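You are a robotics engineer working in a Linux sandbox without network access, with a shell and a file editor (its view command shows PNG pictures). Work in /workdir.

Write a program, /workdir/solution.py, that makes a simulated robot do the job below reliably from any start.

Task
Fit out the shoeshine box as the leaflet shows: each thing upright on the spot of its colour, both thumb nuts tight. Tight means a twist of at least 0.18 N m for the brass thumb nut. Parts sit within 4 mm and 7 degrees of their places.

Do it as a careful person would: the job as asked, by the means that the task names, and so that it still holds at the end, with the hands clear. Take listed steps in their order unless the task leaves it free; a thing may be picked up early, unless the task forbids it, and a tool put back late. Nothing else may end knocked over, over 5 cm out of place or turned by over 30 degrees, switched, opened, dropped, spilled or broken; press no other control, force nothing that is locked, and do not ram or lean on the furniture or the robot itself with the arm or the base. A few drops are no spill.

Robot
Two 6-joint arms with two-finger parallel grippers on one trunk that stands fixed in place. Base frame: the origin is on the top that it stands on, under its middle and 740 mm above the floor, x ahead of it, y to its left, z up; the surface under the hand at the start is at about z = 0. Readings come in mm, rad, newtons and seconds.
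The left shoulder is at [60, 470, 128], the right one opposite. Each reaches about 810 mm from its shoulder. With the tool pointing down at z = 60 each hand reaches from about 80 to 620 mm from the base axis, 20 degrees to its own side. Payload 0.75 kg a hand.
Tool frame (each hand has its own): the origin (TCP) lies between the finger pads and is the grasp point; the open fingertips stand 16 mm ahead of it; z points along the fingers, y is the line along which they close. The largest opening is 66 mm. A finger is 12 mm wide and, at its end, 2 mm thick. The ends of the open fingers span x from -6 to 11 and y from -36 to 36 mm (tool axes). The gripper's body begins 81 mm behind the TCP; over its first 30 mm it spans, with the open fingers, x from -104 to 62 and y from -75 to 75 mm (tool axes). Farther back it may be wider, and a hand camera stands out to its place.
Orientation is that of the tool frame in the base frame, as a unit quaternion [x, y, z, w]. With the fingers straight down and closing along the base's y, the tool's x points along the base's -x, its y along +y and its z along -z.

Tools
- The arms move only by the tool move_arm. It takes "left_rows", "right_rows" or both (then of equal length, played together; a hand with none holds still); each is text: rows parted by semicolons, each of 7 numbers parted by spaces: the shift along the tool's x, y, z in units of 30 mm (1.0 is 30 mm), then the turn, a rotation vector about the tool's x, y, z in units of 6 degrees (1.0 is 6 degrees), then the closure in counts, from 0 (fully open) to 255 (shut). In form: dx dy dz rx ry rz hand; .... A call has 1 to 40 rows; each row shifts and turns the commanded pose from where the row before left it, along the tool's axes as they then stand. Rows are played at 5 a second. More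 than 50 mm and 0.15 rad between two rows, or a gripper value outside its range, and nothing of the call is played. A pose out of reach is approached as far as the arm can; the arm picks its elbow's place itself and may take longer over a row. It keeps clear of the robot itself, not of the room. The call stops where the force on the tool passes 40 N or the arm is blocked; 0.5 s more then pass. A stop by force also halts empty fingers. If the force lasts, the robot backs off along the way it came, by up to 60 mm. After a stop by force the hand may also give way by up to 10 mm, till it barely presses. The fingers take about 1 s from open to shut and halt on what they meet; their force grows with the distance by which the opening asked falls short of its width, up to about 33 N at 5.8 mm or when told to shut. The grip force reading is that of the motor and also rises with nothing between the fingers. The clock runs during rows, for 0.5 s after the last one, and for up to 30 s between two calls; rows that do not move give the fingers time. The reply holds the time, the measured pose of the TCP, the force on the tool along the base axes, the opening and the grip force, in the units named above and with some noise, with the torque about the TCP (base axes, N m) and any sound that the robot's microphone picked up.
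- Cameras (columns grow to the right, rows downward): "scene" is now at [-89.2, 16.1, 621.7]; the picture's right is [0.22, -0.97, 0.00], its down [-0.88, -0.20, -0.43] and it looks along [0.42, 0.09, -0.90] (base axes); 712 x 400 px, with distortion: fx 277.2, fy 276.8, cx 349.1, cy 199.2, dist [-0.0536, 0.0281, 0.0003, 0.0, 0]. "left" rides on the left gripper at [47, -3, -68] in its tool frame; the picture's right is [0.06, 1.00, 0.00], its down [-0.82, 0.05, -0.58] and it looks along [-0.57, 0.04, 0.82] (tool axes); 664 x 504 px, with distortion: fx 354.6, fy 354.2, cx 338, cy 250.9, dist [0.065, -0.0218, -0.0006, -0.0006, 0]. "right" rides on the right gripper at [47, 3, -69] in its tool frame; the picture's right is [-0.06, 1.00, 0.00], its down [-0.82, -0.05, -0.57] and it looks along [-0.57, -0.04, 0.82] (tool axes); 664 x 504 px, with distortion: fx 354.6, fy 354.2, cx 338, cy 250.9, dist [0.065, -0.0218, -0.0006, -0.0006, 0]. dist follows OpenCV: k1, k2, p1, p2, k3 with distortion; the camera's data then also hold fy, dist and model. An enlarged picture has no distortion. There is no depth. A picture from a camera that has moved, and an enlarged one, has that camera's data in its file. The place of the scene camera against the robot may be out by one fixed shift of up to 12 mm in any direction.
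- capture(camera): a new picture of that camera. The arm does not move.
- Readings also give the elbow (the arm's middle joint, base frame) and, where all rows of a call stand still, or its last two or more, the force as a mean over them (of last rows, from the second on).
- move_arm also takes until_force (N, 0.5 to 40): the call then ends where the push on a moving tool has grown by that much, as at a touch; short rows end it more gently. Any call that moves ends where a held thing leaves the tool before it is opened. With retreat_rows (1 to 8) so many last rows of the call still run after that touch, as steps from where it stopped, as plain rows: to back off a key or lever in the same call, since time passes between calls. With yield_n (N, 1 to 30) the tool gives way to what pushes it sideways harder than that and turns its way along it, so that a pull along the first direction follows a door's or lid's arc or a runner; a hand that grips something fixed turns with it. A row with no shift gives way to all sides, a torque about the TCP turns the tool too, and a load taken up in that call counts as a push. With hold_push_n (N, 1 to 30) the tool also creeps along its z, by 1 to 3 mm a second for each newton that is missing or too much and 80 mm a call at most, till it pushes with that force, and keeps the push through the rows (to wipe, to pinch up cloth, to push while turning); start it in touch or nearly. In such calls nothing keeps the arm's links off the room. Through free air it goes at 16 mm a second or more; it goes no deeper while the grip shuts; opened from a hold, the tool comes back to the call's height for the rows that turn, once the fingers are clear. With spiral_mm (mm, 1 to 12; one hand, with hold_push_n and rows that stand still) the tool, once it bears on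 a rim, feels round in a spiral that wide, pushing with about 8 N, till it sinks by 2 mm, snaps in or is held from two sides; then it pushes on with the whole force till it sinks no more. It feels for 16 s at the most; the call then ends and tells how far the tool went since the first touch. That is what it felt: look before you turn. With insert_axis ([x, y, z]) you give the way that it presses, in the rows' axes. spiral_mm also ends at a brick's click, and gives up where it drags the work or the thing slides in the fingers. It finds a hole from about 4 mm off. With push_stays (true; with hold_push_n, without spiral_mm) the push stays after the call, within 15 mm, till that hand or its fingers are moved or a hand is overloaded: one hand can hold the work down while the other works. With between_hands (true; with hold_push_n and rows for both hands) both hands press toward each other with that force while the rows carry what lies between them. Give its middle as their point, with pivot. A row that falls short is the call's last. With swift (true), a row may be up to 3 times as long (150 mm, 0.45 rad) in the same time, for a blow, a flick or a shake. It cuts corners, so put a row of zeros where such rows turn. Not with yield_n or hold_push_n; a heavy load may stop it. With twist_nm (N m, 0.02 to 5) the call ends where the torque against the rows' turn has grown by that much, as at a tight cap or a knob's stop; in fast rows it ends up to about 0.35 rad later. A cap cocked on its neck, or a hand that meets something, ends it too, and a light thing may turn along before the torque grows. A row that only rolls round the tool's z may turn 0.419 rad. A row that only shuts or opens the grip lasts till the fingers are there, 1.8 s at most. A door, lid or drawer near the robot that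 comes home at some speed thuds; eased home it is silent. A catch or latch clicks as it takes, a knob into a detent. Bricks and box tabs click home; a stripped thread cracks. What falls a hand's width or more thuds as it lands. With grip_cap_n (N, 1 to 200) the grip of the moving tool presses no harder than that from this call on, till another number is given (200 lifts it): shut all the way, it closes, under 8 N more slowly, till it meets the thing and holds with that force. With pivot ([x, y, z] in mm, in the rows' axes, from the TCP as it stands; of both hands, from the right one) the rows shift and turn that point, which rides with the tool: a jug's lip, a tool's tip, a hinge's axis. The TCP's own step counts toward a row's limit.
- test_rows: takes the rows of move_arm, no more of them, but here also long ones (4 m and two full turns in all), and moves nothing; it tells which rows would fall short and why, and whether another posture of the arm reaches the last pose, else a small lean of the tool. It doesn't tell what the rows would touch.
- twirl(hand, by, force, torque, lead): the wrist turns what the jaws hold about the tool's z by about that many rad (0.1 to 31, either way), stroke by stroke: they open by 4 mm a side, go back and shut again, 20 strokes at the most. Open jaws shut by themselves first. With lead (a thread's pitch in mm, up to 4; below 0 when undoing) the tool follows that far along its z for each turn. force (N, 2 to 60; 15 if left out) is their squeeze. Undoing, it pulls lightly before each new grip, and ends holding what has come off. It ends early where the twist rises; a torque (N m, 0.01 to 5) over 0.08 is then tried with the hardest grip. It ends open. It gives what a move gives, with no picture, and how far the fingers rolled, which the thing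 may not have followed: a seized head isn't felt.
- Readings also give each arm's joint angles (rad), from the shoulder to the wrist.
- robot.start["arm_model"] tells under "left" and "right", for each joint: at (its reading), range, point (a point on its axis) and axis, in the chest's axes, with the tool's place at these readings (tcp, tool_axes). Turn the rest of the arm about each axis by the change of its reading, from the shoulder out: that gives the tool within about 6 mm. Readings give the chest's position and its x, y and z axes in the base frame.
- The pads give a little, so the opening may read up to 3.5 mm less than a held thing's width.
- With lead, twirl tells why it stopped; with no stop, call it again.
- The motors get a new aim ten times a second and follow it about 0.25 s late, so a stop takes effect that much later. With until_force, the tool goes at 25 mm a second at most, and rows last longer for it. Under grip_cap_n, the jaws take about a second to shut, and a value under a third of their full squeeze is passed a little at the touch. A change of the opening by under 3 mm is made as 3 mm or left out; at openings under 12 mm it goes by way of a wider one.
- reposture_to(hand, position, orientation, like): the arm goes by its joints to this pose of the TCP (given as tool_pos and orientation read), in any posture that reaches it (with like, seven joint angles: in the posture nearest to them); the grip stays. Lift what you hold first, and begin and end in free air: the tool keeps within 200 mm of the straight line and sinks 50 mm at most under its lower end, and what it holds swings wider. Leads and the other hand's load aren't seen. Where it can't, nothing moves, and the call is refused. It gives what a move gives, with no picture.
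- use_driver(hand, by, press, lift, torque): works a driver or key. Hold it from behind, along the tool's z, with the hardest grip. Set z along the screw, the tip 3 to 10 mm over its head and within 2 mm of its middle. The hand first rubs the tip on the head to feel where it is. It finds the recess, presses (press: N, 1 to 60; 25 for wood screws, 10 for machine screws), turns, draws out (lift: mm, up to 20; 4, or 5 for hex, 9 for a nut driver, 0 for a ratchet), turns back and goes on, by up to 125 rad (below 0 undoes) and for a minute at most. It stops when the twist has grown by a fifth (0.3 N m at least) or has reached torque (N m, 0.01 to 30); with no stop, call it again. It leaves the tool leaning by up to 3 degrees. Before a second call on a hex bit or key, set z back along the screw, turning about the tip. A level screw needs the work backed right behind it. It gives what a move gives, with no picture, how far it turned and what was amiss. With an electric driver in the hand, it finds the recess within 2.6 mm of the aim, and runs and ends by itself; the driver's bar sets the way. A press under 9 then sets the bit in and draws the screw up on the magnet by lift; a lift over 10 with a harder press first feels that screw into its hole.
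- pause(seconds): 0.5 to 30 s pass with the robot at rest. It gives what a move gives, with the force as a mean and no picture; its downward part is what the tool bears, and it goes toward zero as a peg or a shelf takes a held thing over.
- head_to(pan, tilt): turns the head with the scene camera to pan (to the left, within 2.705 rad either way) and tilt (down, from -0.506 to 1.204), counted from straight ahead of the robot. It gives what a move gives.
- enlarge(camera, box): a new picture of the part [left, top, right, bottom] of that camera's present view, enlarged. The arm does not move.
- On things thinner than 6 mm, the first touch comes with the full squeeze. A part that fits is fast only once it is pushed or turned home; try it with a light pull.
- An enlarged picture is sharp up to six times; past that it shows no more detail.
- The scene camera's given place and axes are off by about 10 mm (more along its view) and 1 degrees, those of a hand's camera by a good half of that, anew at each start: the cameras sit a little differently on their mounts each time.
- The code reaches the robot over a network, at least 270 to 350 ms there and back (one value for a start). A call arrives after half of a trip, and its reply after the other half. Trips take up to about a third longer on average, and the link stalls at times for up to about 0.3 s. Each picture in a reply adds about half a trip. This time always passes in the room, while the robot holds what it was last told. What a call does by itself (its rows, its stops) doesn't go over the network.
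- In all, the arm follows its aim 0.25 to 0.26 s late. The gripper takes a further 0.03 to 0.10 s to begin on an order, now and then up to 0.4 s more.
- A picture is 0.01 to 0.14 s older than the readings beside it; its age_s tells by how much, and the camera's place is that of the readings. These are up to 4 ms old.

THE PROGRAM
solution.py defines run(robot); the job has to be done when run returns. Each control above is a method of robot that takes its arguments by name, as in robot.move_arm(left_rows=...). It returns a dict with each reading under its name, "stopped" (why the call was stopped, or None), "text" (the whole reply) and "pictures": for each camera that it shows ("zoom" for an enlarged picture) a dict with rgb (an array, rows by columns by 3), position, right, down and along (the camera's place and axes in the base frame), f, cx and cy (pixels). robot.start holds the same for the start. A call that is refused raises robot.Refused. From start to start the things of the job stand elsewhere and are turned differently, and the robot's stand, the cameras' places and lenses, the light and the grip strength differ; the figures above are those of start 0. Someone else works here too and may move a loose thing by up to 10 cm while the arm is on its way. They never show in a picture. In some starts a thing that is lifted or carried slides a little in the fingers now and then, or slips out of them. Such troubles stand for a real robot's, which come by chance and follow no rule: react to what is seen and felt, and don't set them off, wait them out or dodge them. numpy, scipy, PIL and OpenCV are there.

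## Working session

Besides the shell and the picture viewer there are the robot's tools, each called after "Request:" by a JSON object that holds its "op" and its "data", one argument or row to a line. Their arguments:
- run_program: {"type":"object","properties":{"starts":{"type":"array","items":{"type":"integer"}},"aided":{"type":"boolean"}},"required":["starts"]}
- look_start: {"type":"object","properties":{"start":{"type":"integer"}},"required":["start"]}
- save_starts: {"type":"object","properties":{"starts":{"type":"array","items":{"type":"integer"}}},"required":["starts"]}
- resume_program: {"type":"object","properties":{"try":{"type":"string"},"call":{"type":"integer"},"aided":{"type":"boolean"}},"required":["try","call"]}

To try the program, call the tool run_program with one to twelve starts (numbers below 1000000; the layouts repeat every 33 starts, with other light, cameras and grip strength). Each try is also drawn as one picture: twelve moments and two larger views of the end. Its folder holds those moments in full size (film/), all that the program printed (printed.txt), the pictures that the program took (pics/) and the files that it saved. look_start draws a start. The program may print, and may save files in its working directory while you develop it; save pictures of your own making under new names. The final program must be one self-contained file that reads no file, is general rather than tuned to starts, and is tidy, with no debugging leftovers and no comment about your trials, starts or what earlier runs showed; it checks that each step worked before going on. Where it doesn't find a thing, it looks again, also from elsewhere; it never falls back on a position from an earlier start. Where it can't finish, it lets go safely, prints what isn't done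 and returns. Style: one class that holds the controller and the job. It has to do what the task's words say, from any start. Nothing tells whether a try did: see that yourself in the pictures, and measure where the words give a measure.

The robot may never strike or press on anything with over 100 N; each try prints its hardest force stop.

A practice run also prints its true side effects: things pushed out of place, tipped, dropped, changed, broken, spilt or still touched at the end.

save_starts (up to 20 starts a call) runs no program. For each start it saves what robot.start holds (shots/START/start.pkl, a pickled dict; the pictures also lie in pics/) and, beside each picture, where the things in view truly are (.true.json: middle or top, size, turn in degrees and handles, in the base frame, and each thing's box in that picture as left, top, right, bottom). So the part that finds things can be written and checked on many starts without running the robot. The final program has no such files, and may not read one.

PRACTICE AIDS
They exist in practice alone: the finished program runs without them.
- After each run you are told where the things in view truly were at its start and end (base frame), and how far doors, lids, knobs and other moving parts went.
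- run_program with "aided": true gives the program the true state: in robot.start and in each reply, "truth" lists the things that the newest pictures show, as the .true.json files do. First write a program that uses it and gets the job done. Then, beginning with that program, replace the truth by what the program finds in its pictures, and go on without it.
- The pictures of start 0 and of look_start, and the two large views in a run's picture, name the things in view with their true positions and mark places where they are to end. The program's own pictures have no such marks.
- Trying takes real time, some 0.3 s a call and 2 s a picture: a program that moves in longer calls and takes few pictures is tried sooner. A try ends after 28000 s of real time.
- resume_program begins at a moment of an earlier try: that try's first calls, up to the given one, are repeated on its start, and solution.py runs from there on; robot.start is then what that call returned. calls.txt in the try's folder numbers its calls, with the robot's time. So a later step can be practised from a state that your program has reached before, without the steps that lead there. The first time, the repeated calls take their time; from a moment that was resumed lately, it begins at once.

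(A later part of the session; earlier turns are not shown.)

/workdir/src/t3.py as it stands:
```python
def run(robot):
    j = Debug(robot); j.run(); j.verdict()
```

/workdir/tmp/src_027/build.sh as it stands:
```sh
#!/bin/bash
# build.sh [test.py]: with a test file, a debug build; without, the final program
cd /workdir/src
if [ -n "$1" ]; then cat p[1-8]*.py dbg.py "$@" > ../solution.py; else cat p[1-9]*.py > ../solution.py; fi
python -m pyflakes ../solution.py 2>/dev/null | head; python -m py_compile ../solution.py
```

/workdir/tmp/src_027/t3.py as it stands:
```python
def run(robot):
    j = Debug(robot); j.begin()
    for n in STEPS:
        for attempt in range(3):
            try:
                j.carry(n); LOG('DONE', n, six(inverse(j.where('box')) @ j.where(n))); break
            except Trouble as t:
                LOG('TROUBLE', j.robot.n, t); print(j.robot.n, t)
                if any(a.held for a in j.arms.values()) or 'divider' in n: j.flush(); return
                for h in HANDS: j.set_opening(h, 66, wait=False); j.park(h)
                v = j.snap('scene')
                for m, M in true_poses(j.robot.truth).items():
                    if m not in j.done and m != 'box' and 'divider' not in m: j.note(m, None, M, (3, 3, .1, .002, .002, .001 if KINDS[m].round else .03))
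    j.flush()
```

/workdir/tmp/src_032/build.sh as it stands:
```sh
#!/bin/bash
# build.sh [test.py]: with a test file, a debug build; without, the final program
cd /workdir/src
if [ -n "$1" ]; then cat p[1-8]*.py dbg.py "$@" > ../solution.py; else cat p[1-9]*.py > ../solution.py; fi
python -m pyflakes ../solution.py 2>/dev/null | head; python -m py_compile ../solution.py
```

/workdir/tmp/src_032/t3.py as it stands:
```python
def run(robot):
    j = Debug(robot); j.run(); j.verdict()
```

View /workdir/runs/036_start12/film.png

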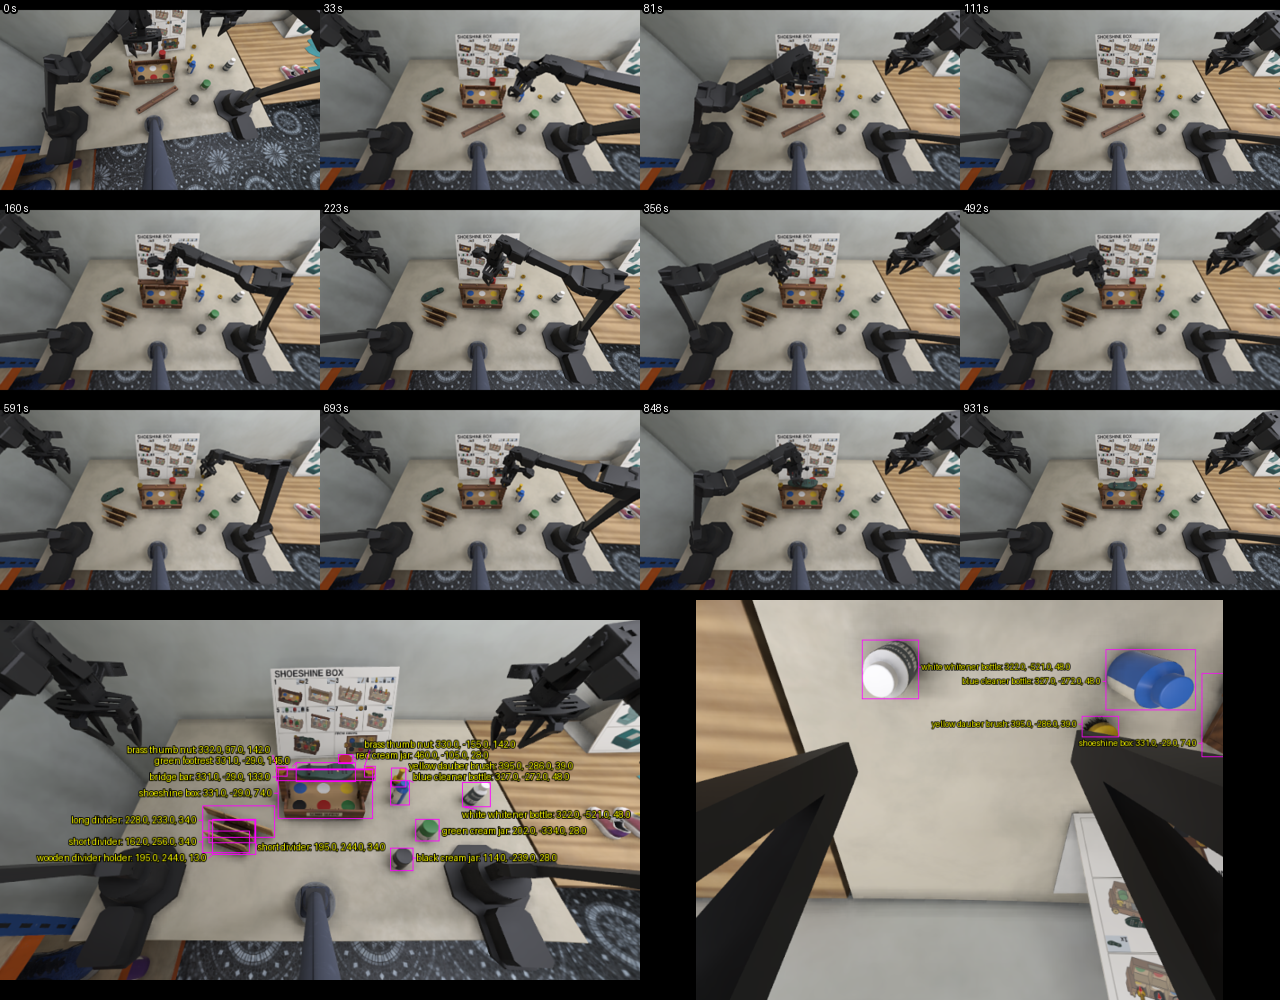

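```bash
cd /workdir; grep -n -E "STOP|TROUBLE|PLAN|RECOVER" runs/032_start31/log.txt | cut -c1-420 | head -40; cat dev/guard.py | head -60; cat src/t9.py
```

```text
47:== 44 t97 PLAN long divider left cost 0.5 direct True grasp [0.9 0.0 40.0 | 0.0 170.3 0.0]
77:== 78 t178 PLAN short divider 1 left cost 0.9 direct True grasp [41.1 -0.0 40.0 | -179.4 0.0 15.3]
119:== 117 t275 PLAN short divider 2 left cost 15.4 direct True grasp [46.6 -0.0 41.0 | -174.2 0.0 45.4]
122:TROUBLE 121 the left arm was held up on its way
123:RECOVER 121
126:== 127 t303 PLAN short divider 2 left cost 19.2 direct True grasp [43.9 -0.0 40.8 | -177.4 0.0 30.5]
129:TROUBLE 131 the left arm was held up on its way
130:RECOVER 131
133:== 137 t330 PLAN short divider 2 left cost 19.6 direct False grasp [49.1 -0.0 40.7 | -169.7 0.0 60.0]
136:TROUBLE 141 the left arm was held up on its way
137:RECOVER 141
140:== 147 t358 PLAN short divider 2 left cost 20.1 direct True grasp [46.6 -0.0 41.0 | -174.2 0.0 45.4]
143:TROUBLE 151 the left arm was held up on its way
144:RECOVER 151
147:== 157 t385 PLAN short divider 2 left cost 19.8 direct True grasp [41.1 -0.0 40.0 | -179.4 0.0 15.3]
153:TROUBLE 165 the fingers met something at the short divider 2
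154:RECOVER 165
157:== 171 t421 PLAN short divider 2 left cost 20.5 direct True grasp [43.9 -0.0 40.8 | -177.4 0.0 30.5]
160:TROUBLE 175 the left arm was held up on its way
161:RECOVER 175
164:== 181 t447 PLAN short divider 2 left cost 21.1 direct False grasp [49.1 -0.0 40.7 | -169.7 0.0 60.0]
167:TROUBLE 185 the left arm was held up on its way
168:RECOVER 185
171:== 191 t476 PLAN short divider 2 left cost 21.3 direct True grasp [46.6 -0.0 41.0 | -174.2 0.0 45.4]
174:TROUBLE 195 the left arm was held up on its way
175:RECOVER 195
import sys,re; sys.path.insert(0,'/workdir/dev')
from replay import *
sh,out=pickle.load(open('runs/034_start31/guard.pkl','rb'))
from scipy.spatial import cKDTree
for head,z,lean,spin,aims,r in out:
    m=re.search(r"\(row (\d+): ([^;]*); short by ([\d.]+)",r['text'])
    if not m: print(head,z,lean,spin,r['text'][:100]); continue
    row=int(m[1]); a=aims[row-1]; rr=math.dist(a[:2,3],sh[:2])+float(m[3])
    a=a.copy(); d=(a[:2,3]-sh[:2]); a[:2,3]=sh[:2]+d/np.linalg.norm(d)*rr
    q=joints_for(sh,a); P=apply(a,hand_skin(20))-np.r_[sh[:2],0]; rad=np.hypot(P[:,0],P[:,1])
    up=links(sh,q)[0]; U=apply(inverse(up),apply(a,hand_skin(20))); du=np.hypot(U[:,0],U[:,1])[(U[:,2]>0)&(U[:,2]<306)]
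    print(head,z,lean,spin,'r %.0f'%rr,m[2][:32],'xy',a[:2,3].round(),'minrad by z:',[round(rad[(P[:,2]>a0)&(P[:,2]<=b0)].min(initial=999)) for a0,b0 in ((-9,25),(25,90),(90,175),(175,400))],'upper %.0f'%du.min(initial=999))
def run(robot):
    j = Debug(robot); hand = 'left'; arm = j.arms[hand]; out = []
    j.park(hand); j.set_opening(hand, 20)
    for head in (0.6, -0.6, -0.9, -1.14, -1.4):
      for z in (20, 50, 120, 190):
        for lean, spin in ((-0.5, 0), (-0.5, -2.0), (0, 0), (0, 1.5), (0.3, 0)):
            def at(r): return shift(*arm.shoulder[:2]) @ turn(z=head) @ shift(r, 0, z) @ turn(y=np.pi - lean) @ turn(z=spin)
            now = arm.aim; first = at(336)
            aims = [slerp(now, first, k / 3) for k in (1, 2, 3)] + [at(r) for r in range(328, 39, -8)]
            rows = []
            for a in aims:
                rows.append(' '.join('%.4f' % v for v in untwist(inverse(now) @ a) / ROW_UNITS) + ' %d' % arm.closure); now = a
            r = robot.test_rows(left_rows=';'.join(rows))
            out.append((head, z, lean, spin, aims, {k: v for k, v in r.items() if k != 'pictures'}))
    pickle.dump((arm.shoulder, out), open('guard.pkl', 'wb'))
```

```bash
cd /workdir; src/build.sh t3.py; cat dev/plan_all.py | head -40; (nohup python dev/plan_all.py $(seq 0 32) > tmp/plan_all.txt 2>&1 &); sleep 5; free -m
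```

```text
import sys; sys.path.insert(0,'/workdir/dev')
from colstat import *
import time
D=pickle.load(open('/workdir/dev/set.pkl','rb'))
def job(s):
    d=D[s]; j,v=setup(d); j.missing=set(PLAINEST_FIRST)-set(d['T']); T=d['T']
    j.state[:]=0
    if (inverse(T['holder'])@T['long divider'])[1,3]<0: j.things['holder'].pose=T['holder']@turn(z=np.pi)
    for n,seat in IN_HOLDER.items(): j.note(n,'holder',seat,FIRM)
    j.state[j.slot['scene']]=d['cam']; j.find_edges(v); j.state[:]=0
    for h in HANDS:
        p=j.arms[h].shoulder+(250,-20*np.sign(j.arms[h].shoulder[1]),160); j.arms[h].joints=j.solve(h,shift(*p)@j.facing(h,p))
    return j
if __name__=='__main__':
  for s in map(int,sys.argv[1:]):
    j=job(s); out=[]; t=time.time()
    for step in STEPS:
        txt=''
        for k in range(3):
            p=min((j.plan(n) for n in STEPS if KINDS[n] is KINDS[step] and n not in j.done),key=lambda p:p.cost); n=p.name
            if p.cost==np.inf: txt+='FAIL'; j.note(n,*j.home(n),FIRM); break
            txt+='%s%d'%(p.hand[0].upper(),round(np.degrees(np.pi-tilt_of(p.grasp))))+('' if KINDS[n].round else '@%d'%p.grasp[0,3])+(('(%.1f)'%p.cost if p.cost>2 else '') if p.direct else '>')
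            j.note(n,*min(p.places,key=lambda q:q[2])[:2],FIRM)
            if p.direct: break
        j.done.append(n); out.append(txt)
    print(s,j.edges,' '.join(out),'%.0fs'%(time.time()-t),flush=True)
               total        used        free      shared  buff/cache   available
Mem:            3984         438        2673          13        1118        3546
Swap:              0           0           0
```

Request:
{"op": "run_program", "data": {
  "starts": [1,12,14,25,30,31,16,18,19,20,22,23],
  "aided": true
}}

```text
start 1: the program ran to its end; ended at 2263 s after 935 calls; force stops 0; side effects: none; picture: runs/037_start1/film.png
truly, at the start (base frame, mm): shoeshine box middle [419.0, -5.0, 74.0], turned 91.0 degrees; long divider middle [246.0, 321.0, 34.0], turned -59.0 degrees; short divider middle [186.0, 285.0, 34.0], turned -59.0 degrees; short divider middle [216.0, 303.0, 34.0], turned -59.0 degrees; blue cleaner bottle middle [329.0, -272.0, 48.0], turned 150.0 degrees; white whitener bottle middle [202.0, -455.0, 48.0], turned 78.0 degrees; yellow dauber brush middle [22.0, -327.0, 39.0], turned 104.0 degrees; black cream jar middle [166.0, -259.0, 28.0], turned -67.0 degrees; red cream jar middle [249.0, -162.0, 28.0], turned 160.0 degrees; green cream jar middle [444.0, -229.0, 28.0], turned 82.0 degrees; bridge bar middle [153.0, 10.0, 12.0], turned -92.0 degrees; green footrest middle [426.0, 338.0, 11.0], turned 13.0 degrees; brass thumb nut middle [244.0, -22.0, 8.0], turned 61.0 degrees; brass thumb nut middle [365.0, -427.0, 8.0], turned -13.0 degrees; wooden divider holder middle [216.0, 303.0, 13.0], turned -59.0 degrees; leaflet middle [628.0, -7.0, 133.0], turned -92.0 degrees
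truly, at the end (base frame, mm): shoeshine box middle [413.0, -9.0, 74.0], turned 91.0 degrees; long divider middle [413.0, -9.0, 33.0], turned -89.0 degrees; short divider middle [413.0, 29.0, 33.0], turned 1.0 degrees; short divider middle [414.0, -48.0, 33.0], turned 1.0 degrees; blue cleaner bottle middle [380.0, -90.0, 59.0], turned -151.0 degrees; white whitener bottle middle [378.0, -10.0, 59.0], turned -101.0 degrees; yellow dauber brush middle [378.0, 69.0, 50.0], turned -154.0 degrees; black cream jar middle [449.0, -88.0, 39.0], turned 143.0 degrees; red cream jar middle [447.0, -9.0, 39.0], turned 146.0 degrees; green cream jar middle [446.0, 69.0, 39.0], turned -176.0 degrees; bridge bar middle [413.0, -10.0, 133.0], turned -89.0 degrees; green footrest middle [413.0, -9.0, 145.0], turned 91.0 degrees; brass thumb nut middle [411.0, 117.0, 142.0], turned 65.0 degrees; brass thumb nut middle [415.0, -135.0, 142.0], turned -11.0 degrees; wooden divider holder middle [213.0, 302.0, 13.0], turned -59.0 degrees
The box is fitted out.

start 12: the program ran to its end; ended at 2068 s after 880 calls; force stops 0; side effects: none; picture: runs/037_start12/film.png
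truly, at the start (base frame, mm): shoeshine box middle [337.0, -31.0, 74.0], turned -92.0 degrees; long divider middle [228.0, 233.0, 34.0], turned -110.0 degrees; short divider middle [162.0, 256.0, 34.0], turned -110.0 degrees; short divider middle [195.0, 244.0, 34.0], turned -110.0 degrees; blue cleaner bottle middle [327.0, -272.0, 48.0], turned 136.0 degrees; white whitener bottle middle [322.0, -521.0, 48.0], turned -122.0 degrees; yellow dauber brush middle [395.0, -286.0, 39.0], turned 55.0 degrees; black cream jar middle [114.0, -239.0, 28.0], turned 108.0 degrees; red cream jar middle [460.0, -105.0, 28.0], turned 104.0 degrees; green cream jar middle [202.0, -334.0, 28.0], turned -57.0 degrees; bridge bar middle [152.0, -38.0, 12.0], turned -63.0 degrees; green footrest middle [370.0, 310.0, 11.0], turned 123.0 degrees; brass thumb nut middle [347.0, -426.0, 8.0], turned 174.0 degrees; brass thumb nut middle [533.0, -352.0, 8.0], turned 18.0 degrees; wooden divider holder middle [195.0, 244.0, 13.0], turned -110.0 degrees; leaflet middle [610.0, -68.0, 133.0], turned -87.0 degrees
truly, at the end (base frame, mm): shoeshine box middle [330.0, -39.0, 74.0], turned -90.0 degrees; long divider middle [330.0, -39.0, 33.0], turned -90.0 degrees; short divider middle [330.0, 0.0, 33.0], turned 0.0 degrees; short divider middle [331.0, -78.0, 33.0], turned 0.0 degrees; blue cleaner bottle middle [364.0, 40.0, 59.0], turned 77.0 degrees; white whitener bottle middle [365.0, -40.0, 59.0], turned -47.0 degrees; yellow dauber brush middle [365.0, -117.0, 50.0], turned 146.0 degrees; black cream jar middle [295.0, 39.0, 39.0], turned 78.0 degrees; red cream jar middle [294.0, -39.0, 39.0], turned 15.0 degrees; green cream jar middle [295.0, -118.0, 39.0], turned -100.0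 degrees; bridge bar middle [330.0, -38.0, 133.0], turned -90.0 degrees; green footrest middle [331.0, -39.0, 145.0], turned -90.0 degrees; brass thumb nut middle [329.0, 87.0, 142.0], turned -175.0 degrees; brass thumb nut middle [330.0, -165.0, 142.0], turned 119.0 degrees; wooden divider holder middle [187.0, 249.0, 13.0], turned -109.0 degrees
Setback: the short divider 1 has turned in the fingers
Setback: the green jar is not where it was
The box is fitted out.

start 14: the program ran to its end; ended at 2426 s after 1026 calls; force stops 0; side effects: none; picture: runs/037_start14/film.png
truly, at the start (base frame, mm): shoeshine box middle [325.0, -41.0, 74.0], turned -91.0 degrees; long divider middle [373.0, 230.0, 34.0], turned -85.0 degrees; short divider middle [303.0, 223.0, 34.0], turned -85.0 degrees; short divider middle [338.0, 226.0, 34.0], turned -85.0 degrees; blue cleaner bottle middle [428.0, -263.0, 48.0], turned -124.0 degrees; white whitener bottle middle [345.0, -318.0, 48.0], turned -86.0 degrees; yellow dauber brush middle [541.0, -367.0, 39.0], turned 124.0 degrees; black cream jar middle [148.0, -319.0, 28.0], turned -175.0 degrees; red cream jar middle [328.0, -406.0, 28.0], turned -36.0 degrees; green cream jar middle [280.0, -248.0, 28.0], turned -18.0 degrees; bridge bar middle [214.0, -30.0, 12.0], turned -90.0 degrees; green footrest middle [488.0, 289.0, 11.0], turned -57.0 degrees; brass thumb nut middle [179.0, -453.0, 8.0], turned 38.0 degrees; brass thumb nut middle [152.0, -29.0, 8.0], turned -83.0 degrees; wooden divider holder middle [338.0, 226.0, 13.0], turned -85.0 degrees; leaflet middle [617.0, -30.0, 133.0], turned -90.0 degrees
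truly, at the end (base frame, mm): shoeshine box middle [319.0, -51.0, 74.0], turned -90.0 degrees; long divider middle [319.0, -52.0, 33.0], turned -90.0 degrees; short divider middle [319.0, -90.0, 33.0], turned 0.0 degrees; short divider middle [320.0, -13.0, 33.0], turned 0.0 degrees; blue cleaner bottle middle [353.0, 26.0, 59.0], turned -94.0 degrees; white whitener bottle middle [354.0, -53.0, 59.0], turned -71.0 degrees; yellow dauber brush middle [353.0, -132.0, 50.0], turned -160.0 degrees; black cream jar middle [283.0, 26.0, 39.0], turned 69.0 degrees; red cream jar middle [283.0, -52.0, 39.0], turned -16.0 degrees; green cream jar middle [283.0, -130.0, 39.0], turned -124.0 degrees; bridge bar middle [320.0, -52.0, 133.0], turned 90.0 degrees; green footrest middle [320.0, -52.0, 145.0], turned -90.0 degrees; brass thumb nut middle [319.0, -177.0, 142.0], turned 48.0 degrees; brass thumb nut middle [320.0, 75.0, 142.0], turned -87.0 degrees; wooden divider holder middle [324.0, 230.0, 13.0], turned -85.0 degrees
Setback: the short divider 2 has turned in the fingers
Setback: the nut 1 has turned in the fingers
The box is fitted out.

start 25: the program ran to its end; ended at 1665 s after 710 calls; force stops 0; side effects: none; picture: runs/037_start25/film.png
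truly, at the start (base frame, mm): shoeshine box middle [350.0, -19.0, 74.0], turned -91.0 degrees; long divider middle [165.0, 198.0, 34.0], turned -91.0 degrees; short divider middle [95.0, 199.0, 34.0], turned -91.0 degrees; short divider middle [130.0, 199.0, 34.0], turned -91.0 degrees; blue cleaner bottle middle [120.0, -206.0, 48.0], turned -33.0 degrees; white whitener bottle middle [290.0, -277.0, 48.0], turned 162.0 degrees; yellow dauber brush middle [95.0, -113.0, 39.0], turned 161.0 degrees; black cream jar middle [178.0, -396.0, 28.0], turned 29.0 degrees; red cream jar middle [320.0, -467.0, 28.0], turned -126.0 degrees; green cream jar middle [446.0, -306.0, 28.0], turned 114.0 degrees; bridge bar middle [231.0, 52.0, 12.0], turned 87.0 degrees; green footrest middle [430.0, 243.0, 11.0], turned 100.0 degrees; brass thumb nut middle [473.0, -194.0, 8.0], turned -138.0 degrees; brass thumb nut middle [310.0, -354.0, 8.0], turned -123.0 degrees; leaflet middle [626.0, -29.0, 133.0], turned -89.0 degrees; wooden divider holder middle [130.0, 199.0, 13.0], turned -91.0 degrees
truly, at the end (base frame, mm): shoeshine box middle [349.0, -19.0, 74.0], turned -91.0 degrees; long divider middle [349.0, -19.0, 33.0], turned -91.0 degrees; short divider middle [348.0, -57.0, 33.0], turned 179.0 degrees; short divider middle [350.0, 20.0, 33.0], turned -1.0 degrees; blue cleaner bottle middle [388.0, 61.0, 59.0], turned -50.0 degrees; white whitener bottle middle [385.0, -19.0, 59.0], turned 175.0 degrees; yellow dauber brush middle [382.0, -99.0, 50.0], turned 173.0 degrees; black cream jar middle [314.0, 62.0, 39.0], turned -138.0 degrees; red cream jar middle [314.0, -18.0, 39.0], turned -68.0 degrees; green cream jar middle [314.0, -97.0, 39.0], turned -111.0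 degrees; bridge bar middle [349.0, -20.0, 133.0], turned 89.0 degrees; green footrest middle [349.0, -20.0, 145.0], turned -91.0 degrees; brass thumb nut middle [346.0, -145.0, 142.0], turned -178.0 degrees; brass thumb nut middle [352.0, 107.0, 142.0], turned -58.0 degrees; wooden divider holder middle [128.0, 200.0, 13.0], turned -91.0 degrees
The box is fitted out.

start 30: the program ran to its end; ended at 1620 s after 694 calls; force stops 0; side effects: none; picture: runs/037_start30/film.png
truly, at the start (base frame, mm): shoeshine box middle [300.0, -123.0, 74.0], turned 94.0 degrees; long divider middle [174.0, 245.0, 34.0], turned -69.0 degrees; short divider middle [108.0, 220.0, 34.0], turned -69.0 degrees; short divider middle [141.0, 233.0, 34.0], turned -69.0 degrees; blue cleaner bottle middle [210.0, -582.0, 48.0], turned 25.0 degrees; white whitener bottle middle [209.0, -305.0, 48.0], turned 4.0 degrees; yellow dauber brush middle [60.0, -162.0, 39.0], turned 75.0 degrees; black cream jar middle [59.0, -226.0, 28.0], turned -179.0 degrees; red cream jar middle [399.0, -460.0, 28.0], turned 152.0 degrees; green cream jar middle [78.0, -331.0, 28.0], turned 166.0 degrees; bridge bar middle [148.0, -126.0, 12.0], turned -91.0 degrees; green footrest middle [332.0, 155.0, 11.0], turned 100.0 degrees; brass thumb nut middle [293.0, -426.0, 8.0], turned 128.0 degrees; brass thumb nut middle [277.0, -531.0, 8.0], turned -21.0 degrees; wooden divider holder middle [141.0, 233.0, 13.0], turned -69.0 degrees
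truly, at the end (base frame, mm): shoeshine box middle [293.0, -126.0, 74.0], turned 96.0 degrees; long divider middle [293.0, -126.0, 33.0], turned -84.0 degrees; short divider middle [298.0, -164.0, 33.0], turned 6.0 degrees; short divider middle [290.0, -87.0, 33.0], turned -174.0 degrees; blue cleaner bottle middle [267.0, -209.0, 59.0], turned 137.0 degrees; white whitener bottle middle [259.0, -130.0, 59.0], turned 10.0 degrees; yellow dauber brush middle [250.0, -51.0, 50.0], turned 66.0 degrees; black cream jar middle [336.0, -201.0, 39.0], turned 127.0 degrees; red cream jar middle [328.0, -123.0, 39.0], turned -157.0 degrees; green cream jar middle [318.0, -43.0, 39.0], turned 52.0 degrees; bridge bar middle [293.0, -127.0, 133.0], turned -84.0 degrees; green footrest middle [294.0, -126.0, 145.0], turned 96.0 degrees; brass thumb nut middle [280.0, -1.0, 142.0], turned -83.0 degrees; brass thumb nut middle [307.0, -251.0, 142.0], turned 8.0 degrees; wooden divider holder middle [138.0, 230.0, 13.0], turned -70.0 degrees
The box is fitted out.

start 31: the program ran to its end; ended at 580 s after 231 calls; force stops 0; side effects: none; picture: runs/037_start31/film.png
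truly, at the start (base frame, mm): shoeshine box middle [306.0, 72.0, 74.0], turned -88.0 degrees; long divider middle [249.0, 393.0, 34.0], turned -102.0 degrees; short divider middle [181.0, 408.0, 34.0], turned -102.0 degrees; short divider middle [215.0, 401.0, 34.0], turned -102.0 degrees; blue cleaner bottle middle [278.0, -104.0, 48.0], turned -92.0 degrees; white whitener bottle middle [131.0, -82.0, 48.0], turned 53.0 degrees; yellow dauber brush middle [346.0, -414.0, 39.0], turned -171.0 degrees; black cream jar middle [364.0, -167.0, 28.0], turned -18.0 degrees; red cream jar middle [276.0, -208.0, 28.0], turned 109.0 degrees; green cream jar middle [119.0, -323.0, 28.0], turned 147.0 degrees; bridge bar middle [95.0, 202.0, 12.0], turned -80.0 degrees; green footrest middle [487.0, 370.0, 11.0], turned -70.0 degrees; brass thumb nut middle [199.0, -101.0, 8.0], turned 88.0 degrees; brass thumb nut middle [170.0, 62.0, 8.0], turned -71.0 degrees; leaflet middle [524.0, 7.0, 133.0], turned -86.0 degrees; wooden divider holder middle [215.0, 401.0, 13.0], turned -102.0 degrees
truly, at the end (base frame, mm): shoeshine box middle [306.0, 72.0, 74.0], turned -88.0 degrees; long divider middle [306.0, 73.0, 33.0], turned -88.0 degrees; short divider middle [172.0, 411.0, 34.0], turned -101.0 degrees; short divider middle [307.0, 33.0, 33.0], turned -178.0 degrees; blue cleaner bottle middle [278.0, -104.0, 48.0], turned -92.0 degrees; white whitener bottle middle [131.0, -82.0, 48.0], turned 53.0 degrees; yellow dauber brush middle [346.0, -414.0, 39.0], turned -171.0 degrees; black cream jar middle [364.0, -167.0, 28.0], turned -18.0 degrees; red cream jar middle [276.0, -208.0, 28.0], turned 109.0 degrees; green cream jar middle [119.0, -323.0, 28.0], turned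 147.0 degrees; bridge bar middle [95.0, 202.0, 12.0], turned -80.0 degrees; green footrest middle [487.0, 370.0, 11.0], turned -70.0 degrees; brass thumb nut middle [199.0, -101.0, 8.0], turned 88.0 degrees; brass thumb nut middle [170.0, 62.0, 8.0], turned -71.0 degrees; wooden divider holder middle [207.0, 404.0, 13.0], turned -101.0 degrees
Setback: the left arm was held up on its way
Setback: the left arm was held up on its way
Setback: the left arm was held up on its way
Setback: the left arm was held up on its way
Setback: the left arm was held up on its way
Setback: the left arm was held up on its way
Setback: the left arm was held up on its way
Setback: the left arm was held up on its way
Setback: the left arm was held up on its way
Setback: the left arm was held up on its way
Not done: short divider 2, brush, white bottle, blue bottle, green jar, red jar, black jar, bar, nut 1, nut 2, footrest

start 16: the program ran to its end; ended at 1979 s after 859 calls; force stops 0; side effects: none; picture: runs/037_start16/film.png
truly, at the start (base frame, mm): shoeshine box middle [378.0, 54.0, 74.0], turned -105.0 degrees; long divider middle [320.0, 398.0, 34.0], turned -89.0 degrees; short divider middle [250.0, 397.0, 34.0], turned -89.0 degrees; short divider middle [285.0, 397.0, 34.0], turned -89.0 degrees; blue cleaner bottle middle [311.0, -171.0, 48.0], turned -8.0 degrees; white whitener bottle middle [397.0, -176.0, 48.0], turned 102.0 degrees; yellow dauber brush middle [234.0, -250.0, 39.0], turned 90.0 degrees; black cream jar middle [125.0, -218.0, 28.0], turned -28.0 degrees; red cream jar middle [128.0, -305.0, 28.0], turned 87.0 degrees; green cream jar middle [358.0, -310.0, 28.0], turned -88.0 degrees; bridge bar middle [97.0, 133.0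, 12.0], turned 87.0 degrees; green footrest middle [426.0, 324.0, 11.0], turned 85.0 degrees; brass thumb nut middle [216.0, 187.0, 8.0], turned -58.0 degrees; brass thumb nut middle [192.0, -47.0, 8.0], turned 91.0 degrees; wooden divider holder middle [285.0, 397.0, 13.0], turned -89.0 degrees; leaflet middle [621.0, 41.0, 133.0], turned -91.0 degrees
truly, at the end (base frame, mm): shoeshine box middle [376.0, 55.0, 74.0], turned -106.0 degrees; long divider middle [377.0, 55.0, 33.0], turned -106.0 degrees; short divider middle [388.0, 92.0, 33.0], turned -16.0 degrees; short divider middle [366.0, 17.0, 33.0], turned -16.0 degrees; blue cleaner bottle middle [431.0, 121.0, 59.0], turned -21.0 degrees; white whitener bottle middle [411.0, 46.0, 59.0], turned 46.0 degrees; yellow dauber brush middle [389.0, -32.0, 50.0], turned 134.0 degrees; black cream jar middle [365.0, 139.0, 39.0], turned -119.0 degrees; red cream jar middle [342.0, 65.0, 39.0], turned 114.0 degrees; green cream jar middle [322.0, -12.0, 39.0], turned 63.0 degrees; bridge bar middle [377.0, 54.0, 133.0], turned 74.0 degrees; green footrest middle [377.0, 54.0, 145.0], turned -106.0 degrees; brass thumb nut middle [411.0, 176.0, 142.0], turned -63.0 degrees; brass thumb nut middle [342.0, -66.0, 142.0], turned 42.0 degrees; wooden divider holder middle [271.0, 398.0, 13.0], turned -89.0 degrees
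Setback: the red jar is not where it was
The box is fitted out.

start 18: the program ran to its end; ended at 2111 s after 905 calls; force stops 0; side effects: none; picture: runs/037_start18/film.png
truly, at the start (base frame, mm): shoeshine box middle [320.0, -60.0, 74.0], turned -95.0 degrees; long divider middle [272.0, 300.0, 34.0], turned -87.0 degrees; short divider middle [202.0, 296.0, 34.0], turned -87.0 degrees; short divider middle [237.0, 298.0, 34.0], turned -87.0 degrees; blue cleaner bottle middle [396.0, -473.0, 48.0], turned 44.0 degrees; white whitener bottle middle [331.0, -272.0, 48.0], turned -91.0 degrees; yellow dauber brush middle [289.0, -342.0, 39.0], turned -70.0 degrees; black cream jar middle [224.0, -311.0, 28.0], turned -102.0 degrees; red cream jar middle [10.0, -265.0, 28.0], turned 93.0 degrees; green cream jar middle [319.0, -446.0, 28.0], turned -104.0 degrees; bridge bar middle [111.0, -23.0, 12.0], turned -86.0 degrees; green footrest middle [394.0, 245.0, 11.0], turned -127.0 degrees; brass thumb nut middle [521.0, -333.0, 8.0], turned 37.0 degrees; brass thumb nut middle [459.0, -51.0, 8.0], turned 41.0 degrees; leaflet middle [627.0, -30.0, 133.0], turned -92.0 degrees; wooden divider holder middle [237.0, 298.0, 13.0], turned -87.0 degrees
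truly, at the end (base frame, mm): shoeshine box middle [314.0, -72.0, 74.0], turned -95.0 degrees; long divider middle [314.0, -71.0, 33.0], turned -95.0 degrees; short divider middle [318.0, -33.0, 33.0], turned -5.0 degrees; short divider middle [310.0, -110.0, 33.0], turned -5.0 degrees; blue cleaner bottle middle [354.0, 4.0, 59.0], turned 114.0 degrees; white whitener bottle middle [348.0, -75.0, 59.0], turned -111.0 degrees; yellow dauber brush middle [342.0, -153.0, 50.0], turned -44.0 degrees; black cream jar middle [284.0, 9.0, 39.0], turned -109.0 degrees; red cream jar middle [278.0, -69.0, 39.0], turned 29.0 degrees; green cream jar middle [272.0, -148.0, 39.0], turned 41.0 degrees; bridge bar middle [313.0, -71.0, 133.0], turned -95.0 degrees; green footrest middle [314.0, -71.0, 145.0], turned -95.0 degrees; brass thumb nut middle [324.0, 54.0, 142.0], turned 56.0 degrees; brass thumb nut middle [304.0, -197.0, 142.0], turned 152.0 degrees; wooden divider holder middle [227.0, 300.0, 13.0], turned -87.0 degrees
Setback: the long divider does not go in
Setback: the red jar has turned in the fingers
The box is fitted out.

start 19: the program ran to its end; ended at 1936 s after 820 calls; force stops 0; side effects: none; picture: runs/037_start19/film.png
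truly, at the start (base frame, mm): shoeshine box middle [334.0, 92.0, 74.0], turned -89.0 degrees; long divider middle [276.0, 410.0, 34.0], turned -88.0 degrees; short divider middle [206.0, 408.0, 34.0], turned -88.0 degrees; short divider middle [241.0, 409.0, 34.0], turned -88.0 degrees; blue cleaner bottle middle [495.0, -303.0, 48.0], turned 164.0 degrees; white whitener bottle middle [130.0, -20.0, 48.0], turned -30.0 degrees; yellow dauber brush middle [446.0, -83.0, 39.0], turned 169.0 degrees; black cream jar middle [491.0, -163.0, 28.0], turned -89.0 degrees; red cream jar middle [252.0, -413.0, 28.0], turned -25.0 degrees; green cream jar middle [162.0, -240.0, 28.0], turned 120.0 degrees; bridge bar middle [209.0, 124.0, 12.0], turned 84.0 degrees; green footrest middle [404.0, 461.0, 11.0], turned -156.0 degrees; brass thumb nut middle [407.0, -229.0, 8.0], turned -98.0 degrees; brass thumb nut middle [105.0, -164.0, 8.0], turned 54.0 degrees; wooden divider holder middle [241.0, 409.0, 13.0], turned -88.0 degrees; leaflet middle [614.0, 94.0, 133.0], turned -86.0 degrees
truly, at the end (base frame, mm): shoeshine box middle [331.0, 93.0, 74.0], turned -89.0 degrees; long divider middle [330.0, 93.0, 33.0], turned -89.0 degrees; short divider middle [330.0, 132.0, 33.0], turned -179.0 degrees; short divider middle [331.0, 54.0, 33.0], turned 1.0 degrees; blue cleaner bottle middle [365.0, 172.0, 59.0], turned -165.0 degrees; white whitener bottle middle [365.0, 94.0, 59.0], turned -45.0 degrees; yellow dauber brush middle [366.0, 13.0, 50.0], turned -160.0 degrees; black cream jar middle [294.0, 171.0, 39.0], turned 77.0 degrees; red cream jar middle [297.0, 93.0, 39.0], turned -176.0 degrees; green cream jar middle [295.0, 13.0, 39.0], turned -134.0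 degrees; bridge bar middle [331.0, 93.0, 133.0], turned -89.0 degrees; green footrest middle [331.0, 93.0, 145.0], turned -89.0 degrees; brass thumb nut middle [329.0, 219.0, 142.0], turned -103.0 degrees; brass thumb nut middle [332.0, -33.0, 142.0], turned 127.0 degrees; wooden divider holder middle [230.0, 410.0, 13.0], turned -88.0 degrees
The box is fitted out.

start 20: the program ran to its end; ended at 2142 s after 895 calls; force stops 0; side effects: none; picture: runs/037_start20/film.png
truly, at the start (base frame, mm): shoeshine box middle [395.0, -44.0, 74.0], turned -99.0 degrees; long divider middle [363.0, 307.0, 34.0], turned -80.0 degrees; short divider middle [295.0, 294.0, 34.0], turned -80.0 degrees; short divider middle [329.0, 300.0, 34.0], turned -80.0 degrees; blue cleaner bottle middle [412.0, -245.0, 48.0], turned -50.0 degrees; white whitener bottle middle [249.0, -83.0, 48.0], turned 164.0 degrees; yellow dauber brush middle [419.0, -356.0, 39.0], turned -30.0 degrees; black cream jar middle [375.0, -465.0, 28.0], turned -58.0 degrees; red cream jar middle [233.0, -250.0, 28.0], turned 142.0 degrees; green cream jar middle [220.0, -423.0, 28.0], turned 27.0 degrees; bridge bar middle [130.0, -120.0, 12.0], turned 78.0 degrees; green footrest middle [186.0, 353.0, 11.0], turned -74.0 degrees; brass thumb nut middle [244.0, 100.0, 8.0], turned -108.0 degrees; brass thumb nut middle [310.0, -367.0, 8.0], turned 179.0 degrees; wooden divider holder middle [329.0, 300.0, 13.0], turned -80.0 degrees; leaflet middle [625.0, -33.0, 133.0], turned -91.0 degrees
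truly, at the end (base frame, mm): shoeshine box middle [387.0, -42.0, 74.0], turned -96.0 degrees; long divider middle [387.0, -42.0, 33.0], turned 84.0 degrees; short divider middle [383.0, -81.0, 33.0], turned -6.0 degrees; short divider middle [391.0, -4.0, 33.0], turned -6.0 degrees; blue cleaner bottle middle [430.0, 31.0, 59.0], turned -86.0 degrees; white whitener bottle middle [419.0, -47.0, 59.0], turned -172.0 degrees; yellow dauber brush middle [412.0, -126.0, 50.0], turned 39.0 degrees; black cream jar middle [361.0, 38.0, 39.0], turned 10.0 degrees; red cream jar middle [351.0, -39.0, 39.0], turned 121.0 degrees; green cream jar middle [342.0, -117.0, 39.0], turned 125.0 degrees; bridge bar middle [386.0, -42.0, 133.0], turned 84.0 degrees; green footrest middle [386.0, -42.0, 145.0], turned -96.0 degrees; brass thumb nut middle [401.0, 83.0, 142.0], turned 108.0 degrees; brass thumb nut middle [373.0, -167.0, 142.0], turned 174.0 degrees; wooden divider holder middle [317.0, 302.0, 13.0], turned -79.0 degrees
Setback: the footrest has turned in the fingers
The box is fitted out.

start 22: the program ran to its end; ended at 2030 s after 884 calls; force stops 0; side effects: none; picture: runs/037_start22/film.png
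truly, at the start (base frame, mm): shoeshine box middle [345.0, -10.0, 74.0], turned -83.0 degrees; long divider middle [286.0, 304.0, 34.0], turned -75.0 degrees; short divider middle [219.0, 286.0, 34.0], turned -75.0 degrees; short divider middle [252.0, 295.0, 34.0], turned -75.0 degrees; blue cleaner bottle middle [342.0, -393.0, 48.0], turned 164.0 degrees; white whitener bottle middle [490.0, -369.0, 48.0], turned -148.0 degrees; yellow dauber brush middle [364.0, -233.0, 39.0], turned -78.0 degrees; black cream jar middle [253.0, -322.0, 28.0], turned 41.0 degrees; red cream jar middle [126.0, -84.0, 28.0], turned -117.0 degrees; green cream jar middle [139.0, -310.0, 28.0], turned 22.0 degrees; bridge bar middle [201.0, -97.0, 12.0], turned -88.0 degrees; green footrest middle [445.0, 287.0, 11.0], turned -102.0 degrees; brass thumb nut middle [480.0, -128.0, 8.0], turned -102.0 degrees; brass thumb nut middle [404.0, -429.0, 8.0], turned 57.0 degrees; wooden divider holder middle [252.0, 295.0, 13.0], turned -75.0 degrees; leaflet middle [616.0, 27.0, 133.0], turned -92.0 degrees
truly, at the end (base frame, mm): shoeshine box middle [334.0, -22.0, 74.0], turned -84.0 degrees; long divider middle [334.0, -22.0, 33.0], turned -84.0 degrees; short divider middle [330.0, 17.0, 33.0], turned 6.0 degrees; short divider middle [338.0, -60.0, 33.0], turned 6.0 degrees; blue cleaner bottle middle [362.0, 61.0, 59.0], turned -54.0 degrees; white whitener bottle middle [367.0, -18.0, 59.0], turned -112.0 degrees; yellow dauber brush middle [378.0, -97.0, 50.0], turned -41.0 degrees; black cream jar middle [291.0, 53.0, 39.0], turned 77.0 degrees; red cream jar middle [299.0, -26.0, 39.0], turned -125.0 degrees; green cream jar middle [310.0, -104.0, 39.0], turned -1.0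 degrees; bridge bar middle [334.0, -22.0, 133.0], turned -84.0 degrees; green footrest middle [334.0, -22.0, 145.0], turned -83.0 degrees; brass thumb nut middle [348.0, -147.0, 142.0], turned 163.0 degrees; brass thumb nut middle [321.0, 104.0, 142.0], turned 85.0 degrees; wooden divider holder middle [243.0, 296.0, 13.0], turned -75.0 degrees
The box is fitted out.

start 23: the program ran to its end; ended at 2368 s after 1000 calls; force stops 0; side effects: none; picture: runs/037_start23/film.png
truly, at the start (base frame, mm): shoeshine box middle [337.0, -44.0, 74.0], turned -89.0 degrees; long divider middle [315.0, 263.0, 34.0], turned -81.0 degrees; short divider middle [246.0, 252.0, 34.0], turned -81.0 degrees; short divider middle [281.0, 257.0, 34.0], turned -81.0 degrees; blue cleaner bottle middle [342.0, -295.0, 48.0], turned -56.0 degrees; white whitener bottle middle [472.0, 42.0, 48.0], turned 151.0 degrees; yellow dauber brush middle [29.0, -171.0, 39.0], turned -34.0 degrees; black cream jar middle [129.0, -132.0, 28.0], turned 168.0 degrees; red cream jar middle [556.0, -390.0, 28.0], turned -16.0 degrees; green cream jar middle [198.0, -219.0, 28.0], turned -86.0 degrees; bridge bar middle [118.0, 223.0, 12.0], turned -126.0 degrees; green footrest middle [437.0, 243.0, 11.0], turned -87.0 degrees; brass thumb nut middle [413.0, -241.0, 8.0], turned -86.0 degrees; brass thumb nut middle [194.0, -424.0, 8.0], turned 141.0 degrees; wooden divider holder middle [281.0, 257.0, 13.0], turned -81.0 degrees; leaflet middle [622.0, -11.0, 133.0], turned -93.0 degrees
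truly, at the end (base frame, mm): shoeshine box middle [332.0, -52.0, 74.0], turned -87.0 degrees; long divider middle [332.0, -53.0, 33.0], turned -88.0 degrees; short divider middle [333.0, -91.0, 33.0], turned 3.0 degrees; short divider middle [331.0, -14.0, 33.0], turned 3.0 degrees; blue cleaner bottle middle [363.0, 27.0, 59.0], turned -22.0 degrees; white whitener bottle middle [368.0, -52.0, 59.0], turned 140.0 degrees; yellow dauber brush middle [371.0, -131.0, 50.0], turned -49.0 degrees; black cream jar middle [293.0, 24.0, 39.0], turned 112.0 degrees; red cream jar middle [296.0, -55.0, 39.0], turned 18.0 degrees; green cream jar middle [301.0, -133.0, 39.0], turned 169.0 degrees; bridge bar middle [332.0, -53.0, 133.0], turned 92.0 degrees; green footrest middle [332.0, -53.0, 145.0], turned -87.0 degrees; brass thumb nut middle [327.0, 73.0, 142.0], turned -72.0 degrees; brass thumb nut middle [338.0, -178.0, 142.0], turned 178.0 degrees; wooden divider holder middle [270.0, 260.0, 13.0], turned -79.0 degrees
Setback: the short divider 2 does not go in
Setback: the green jar has turned in the fingers
The box is fitted out.
```

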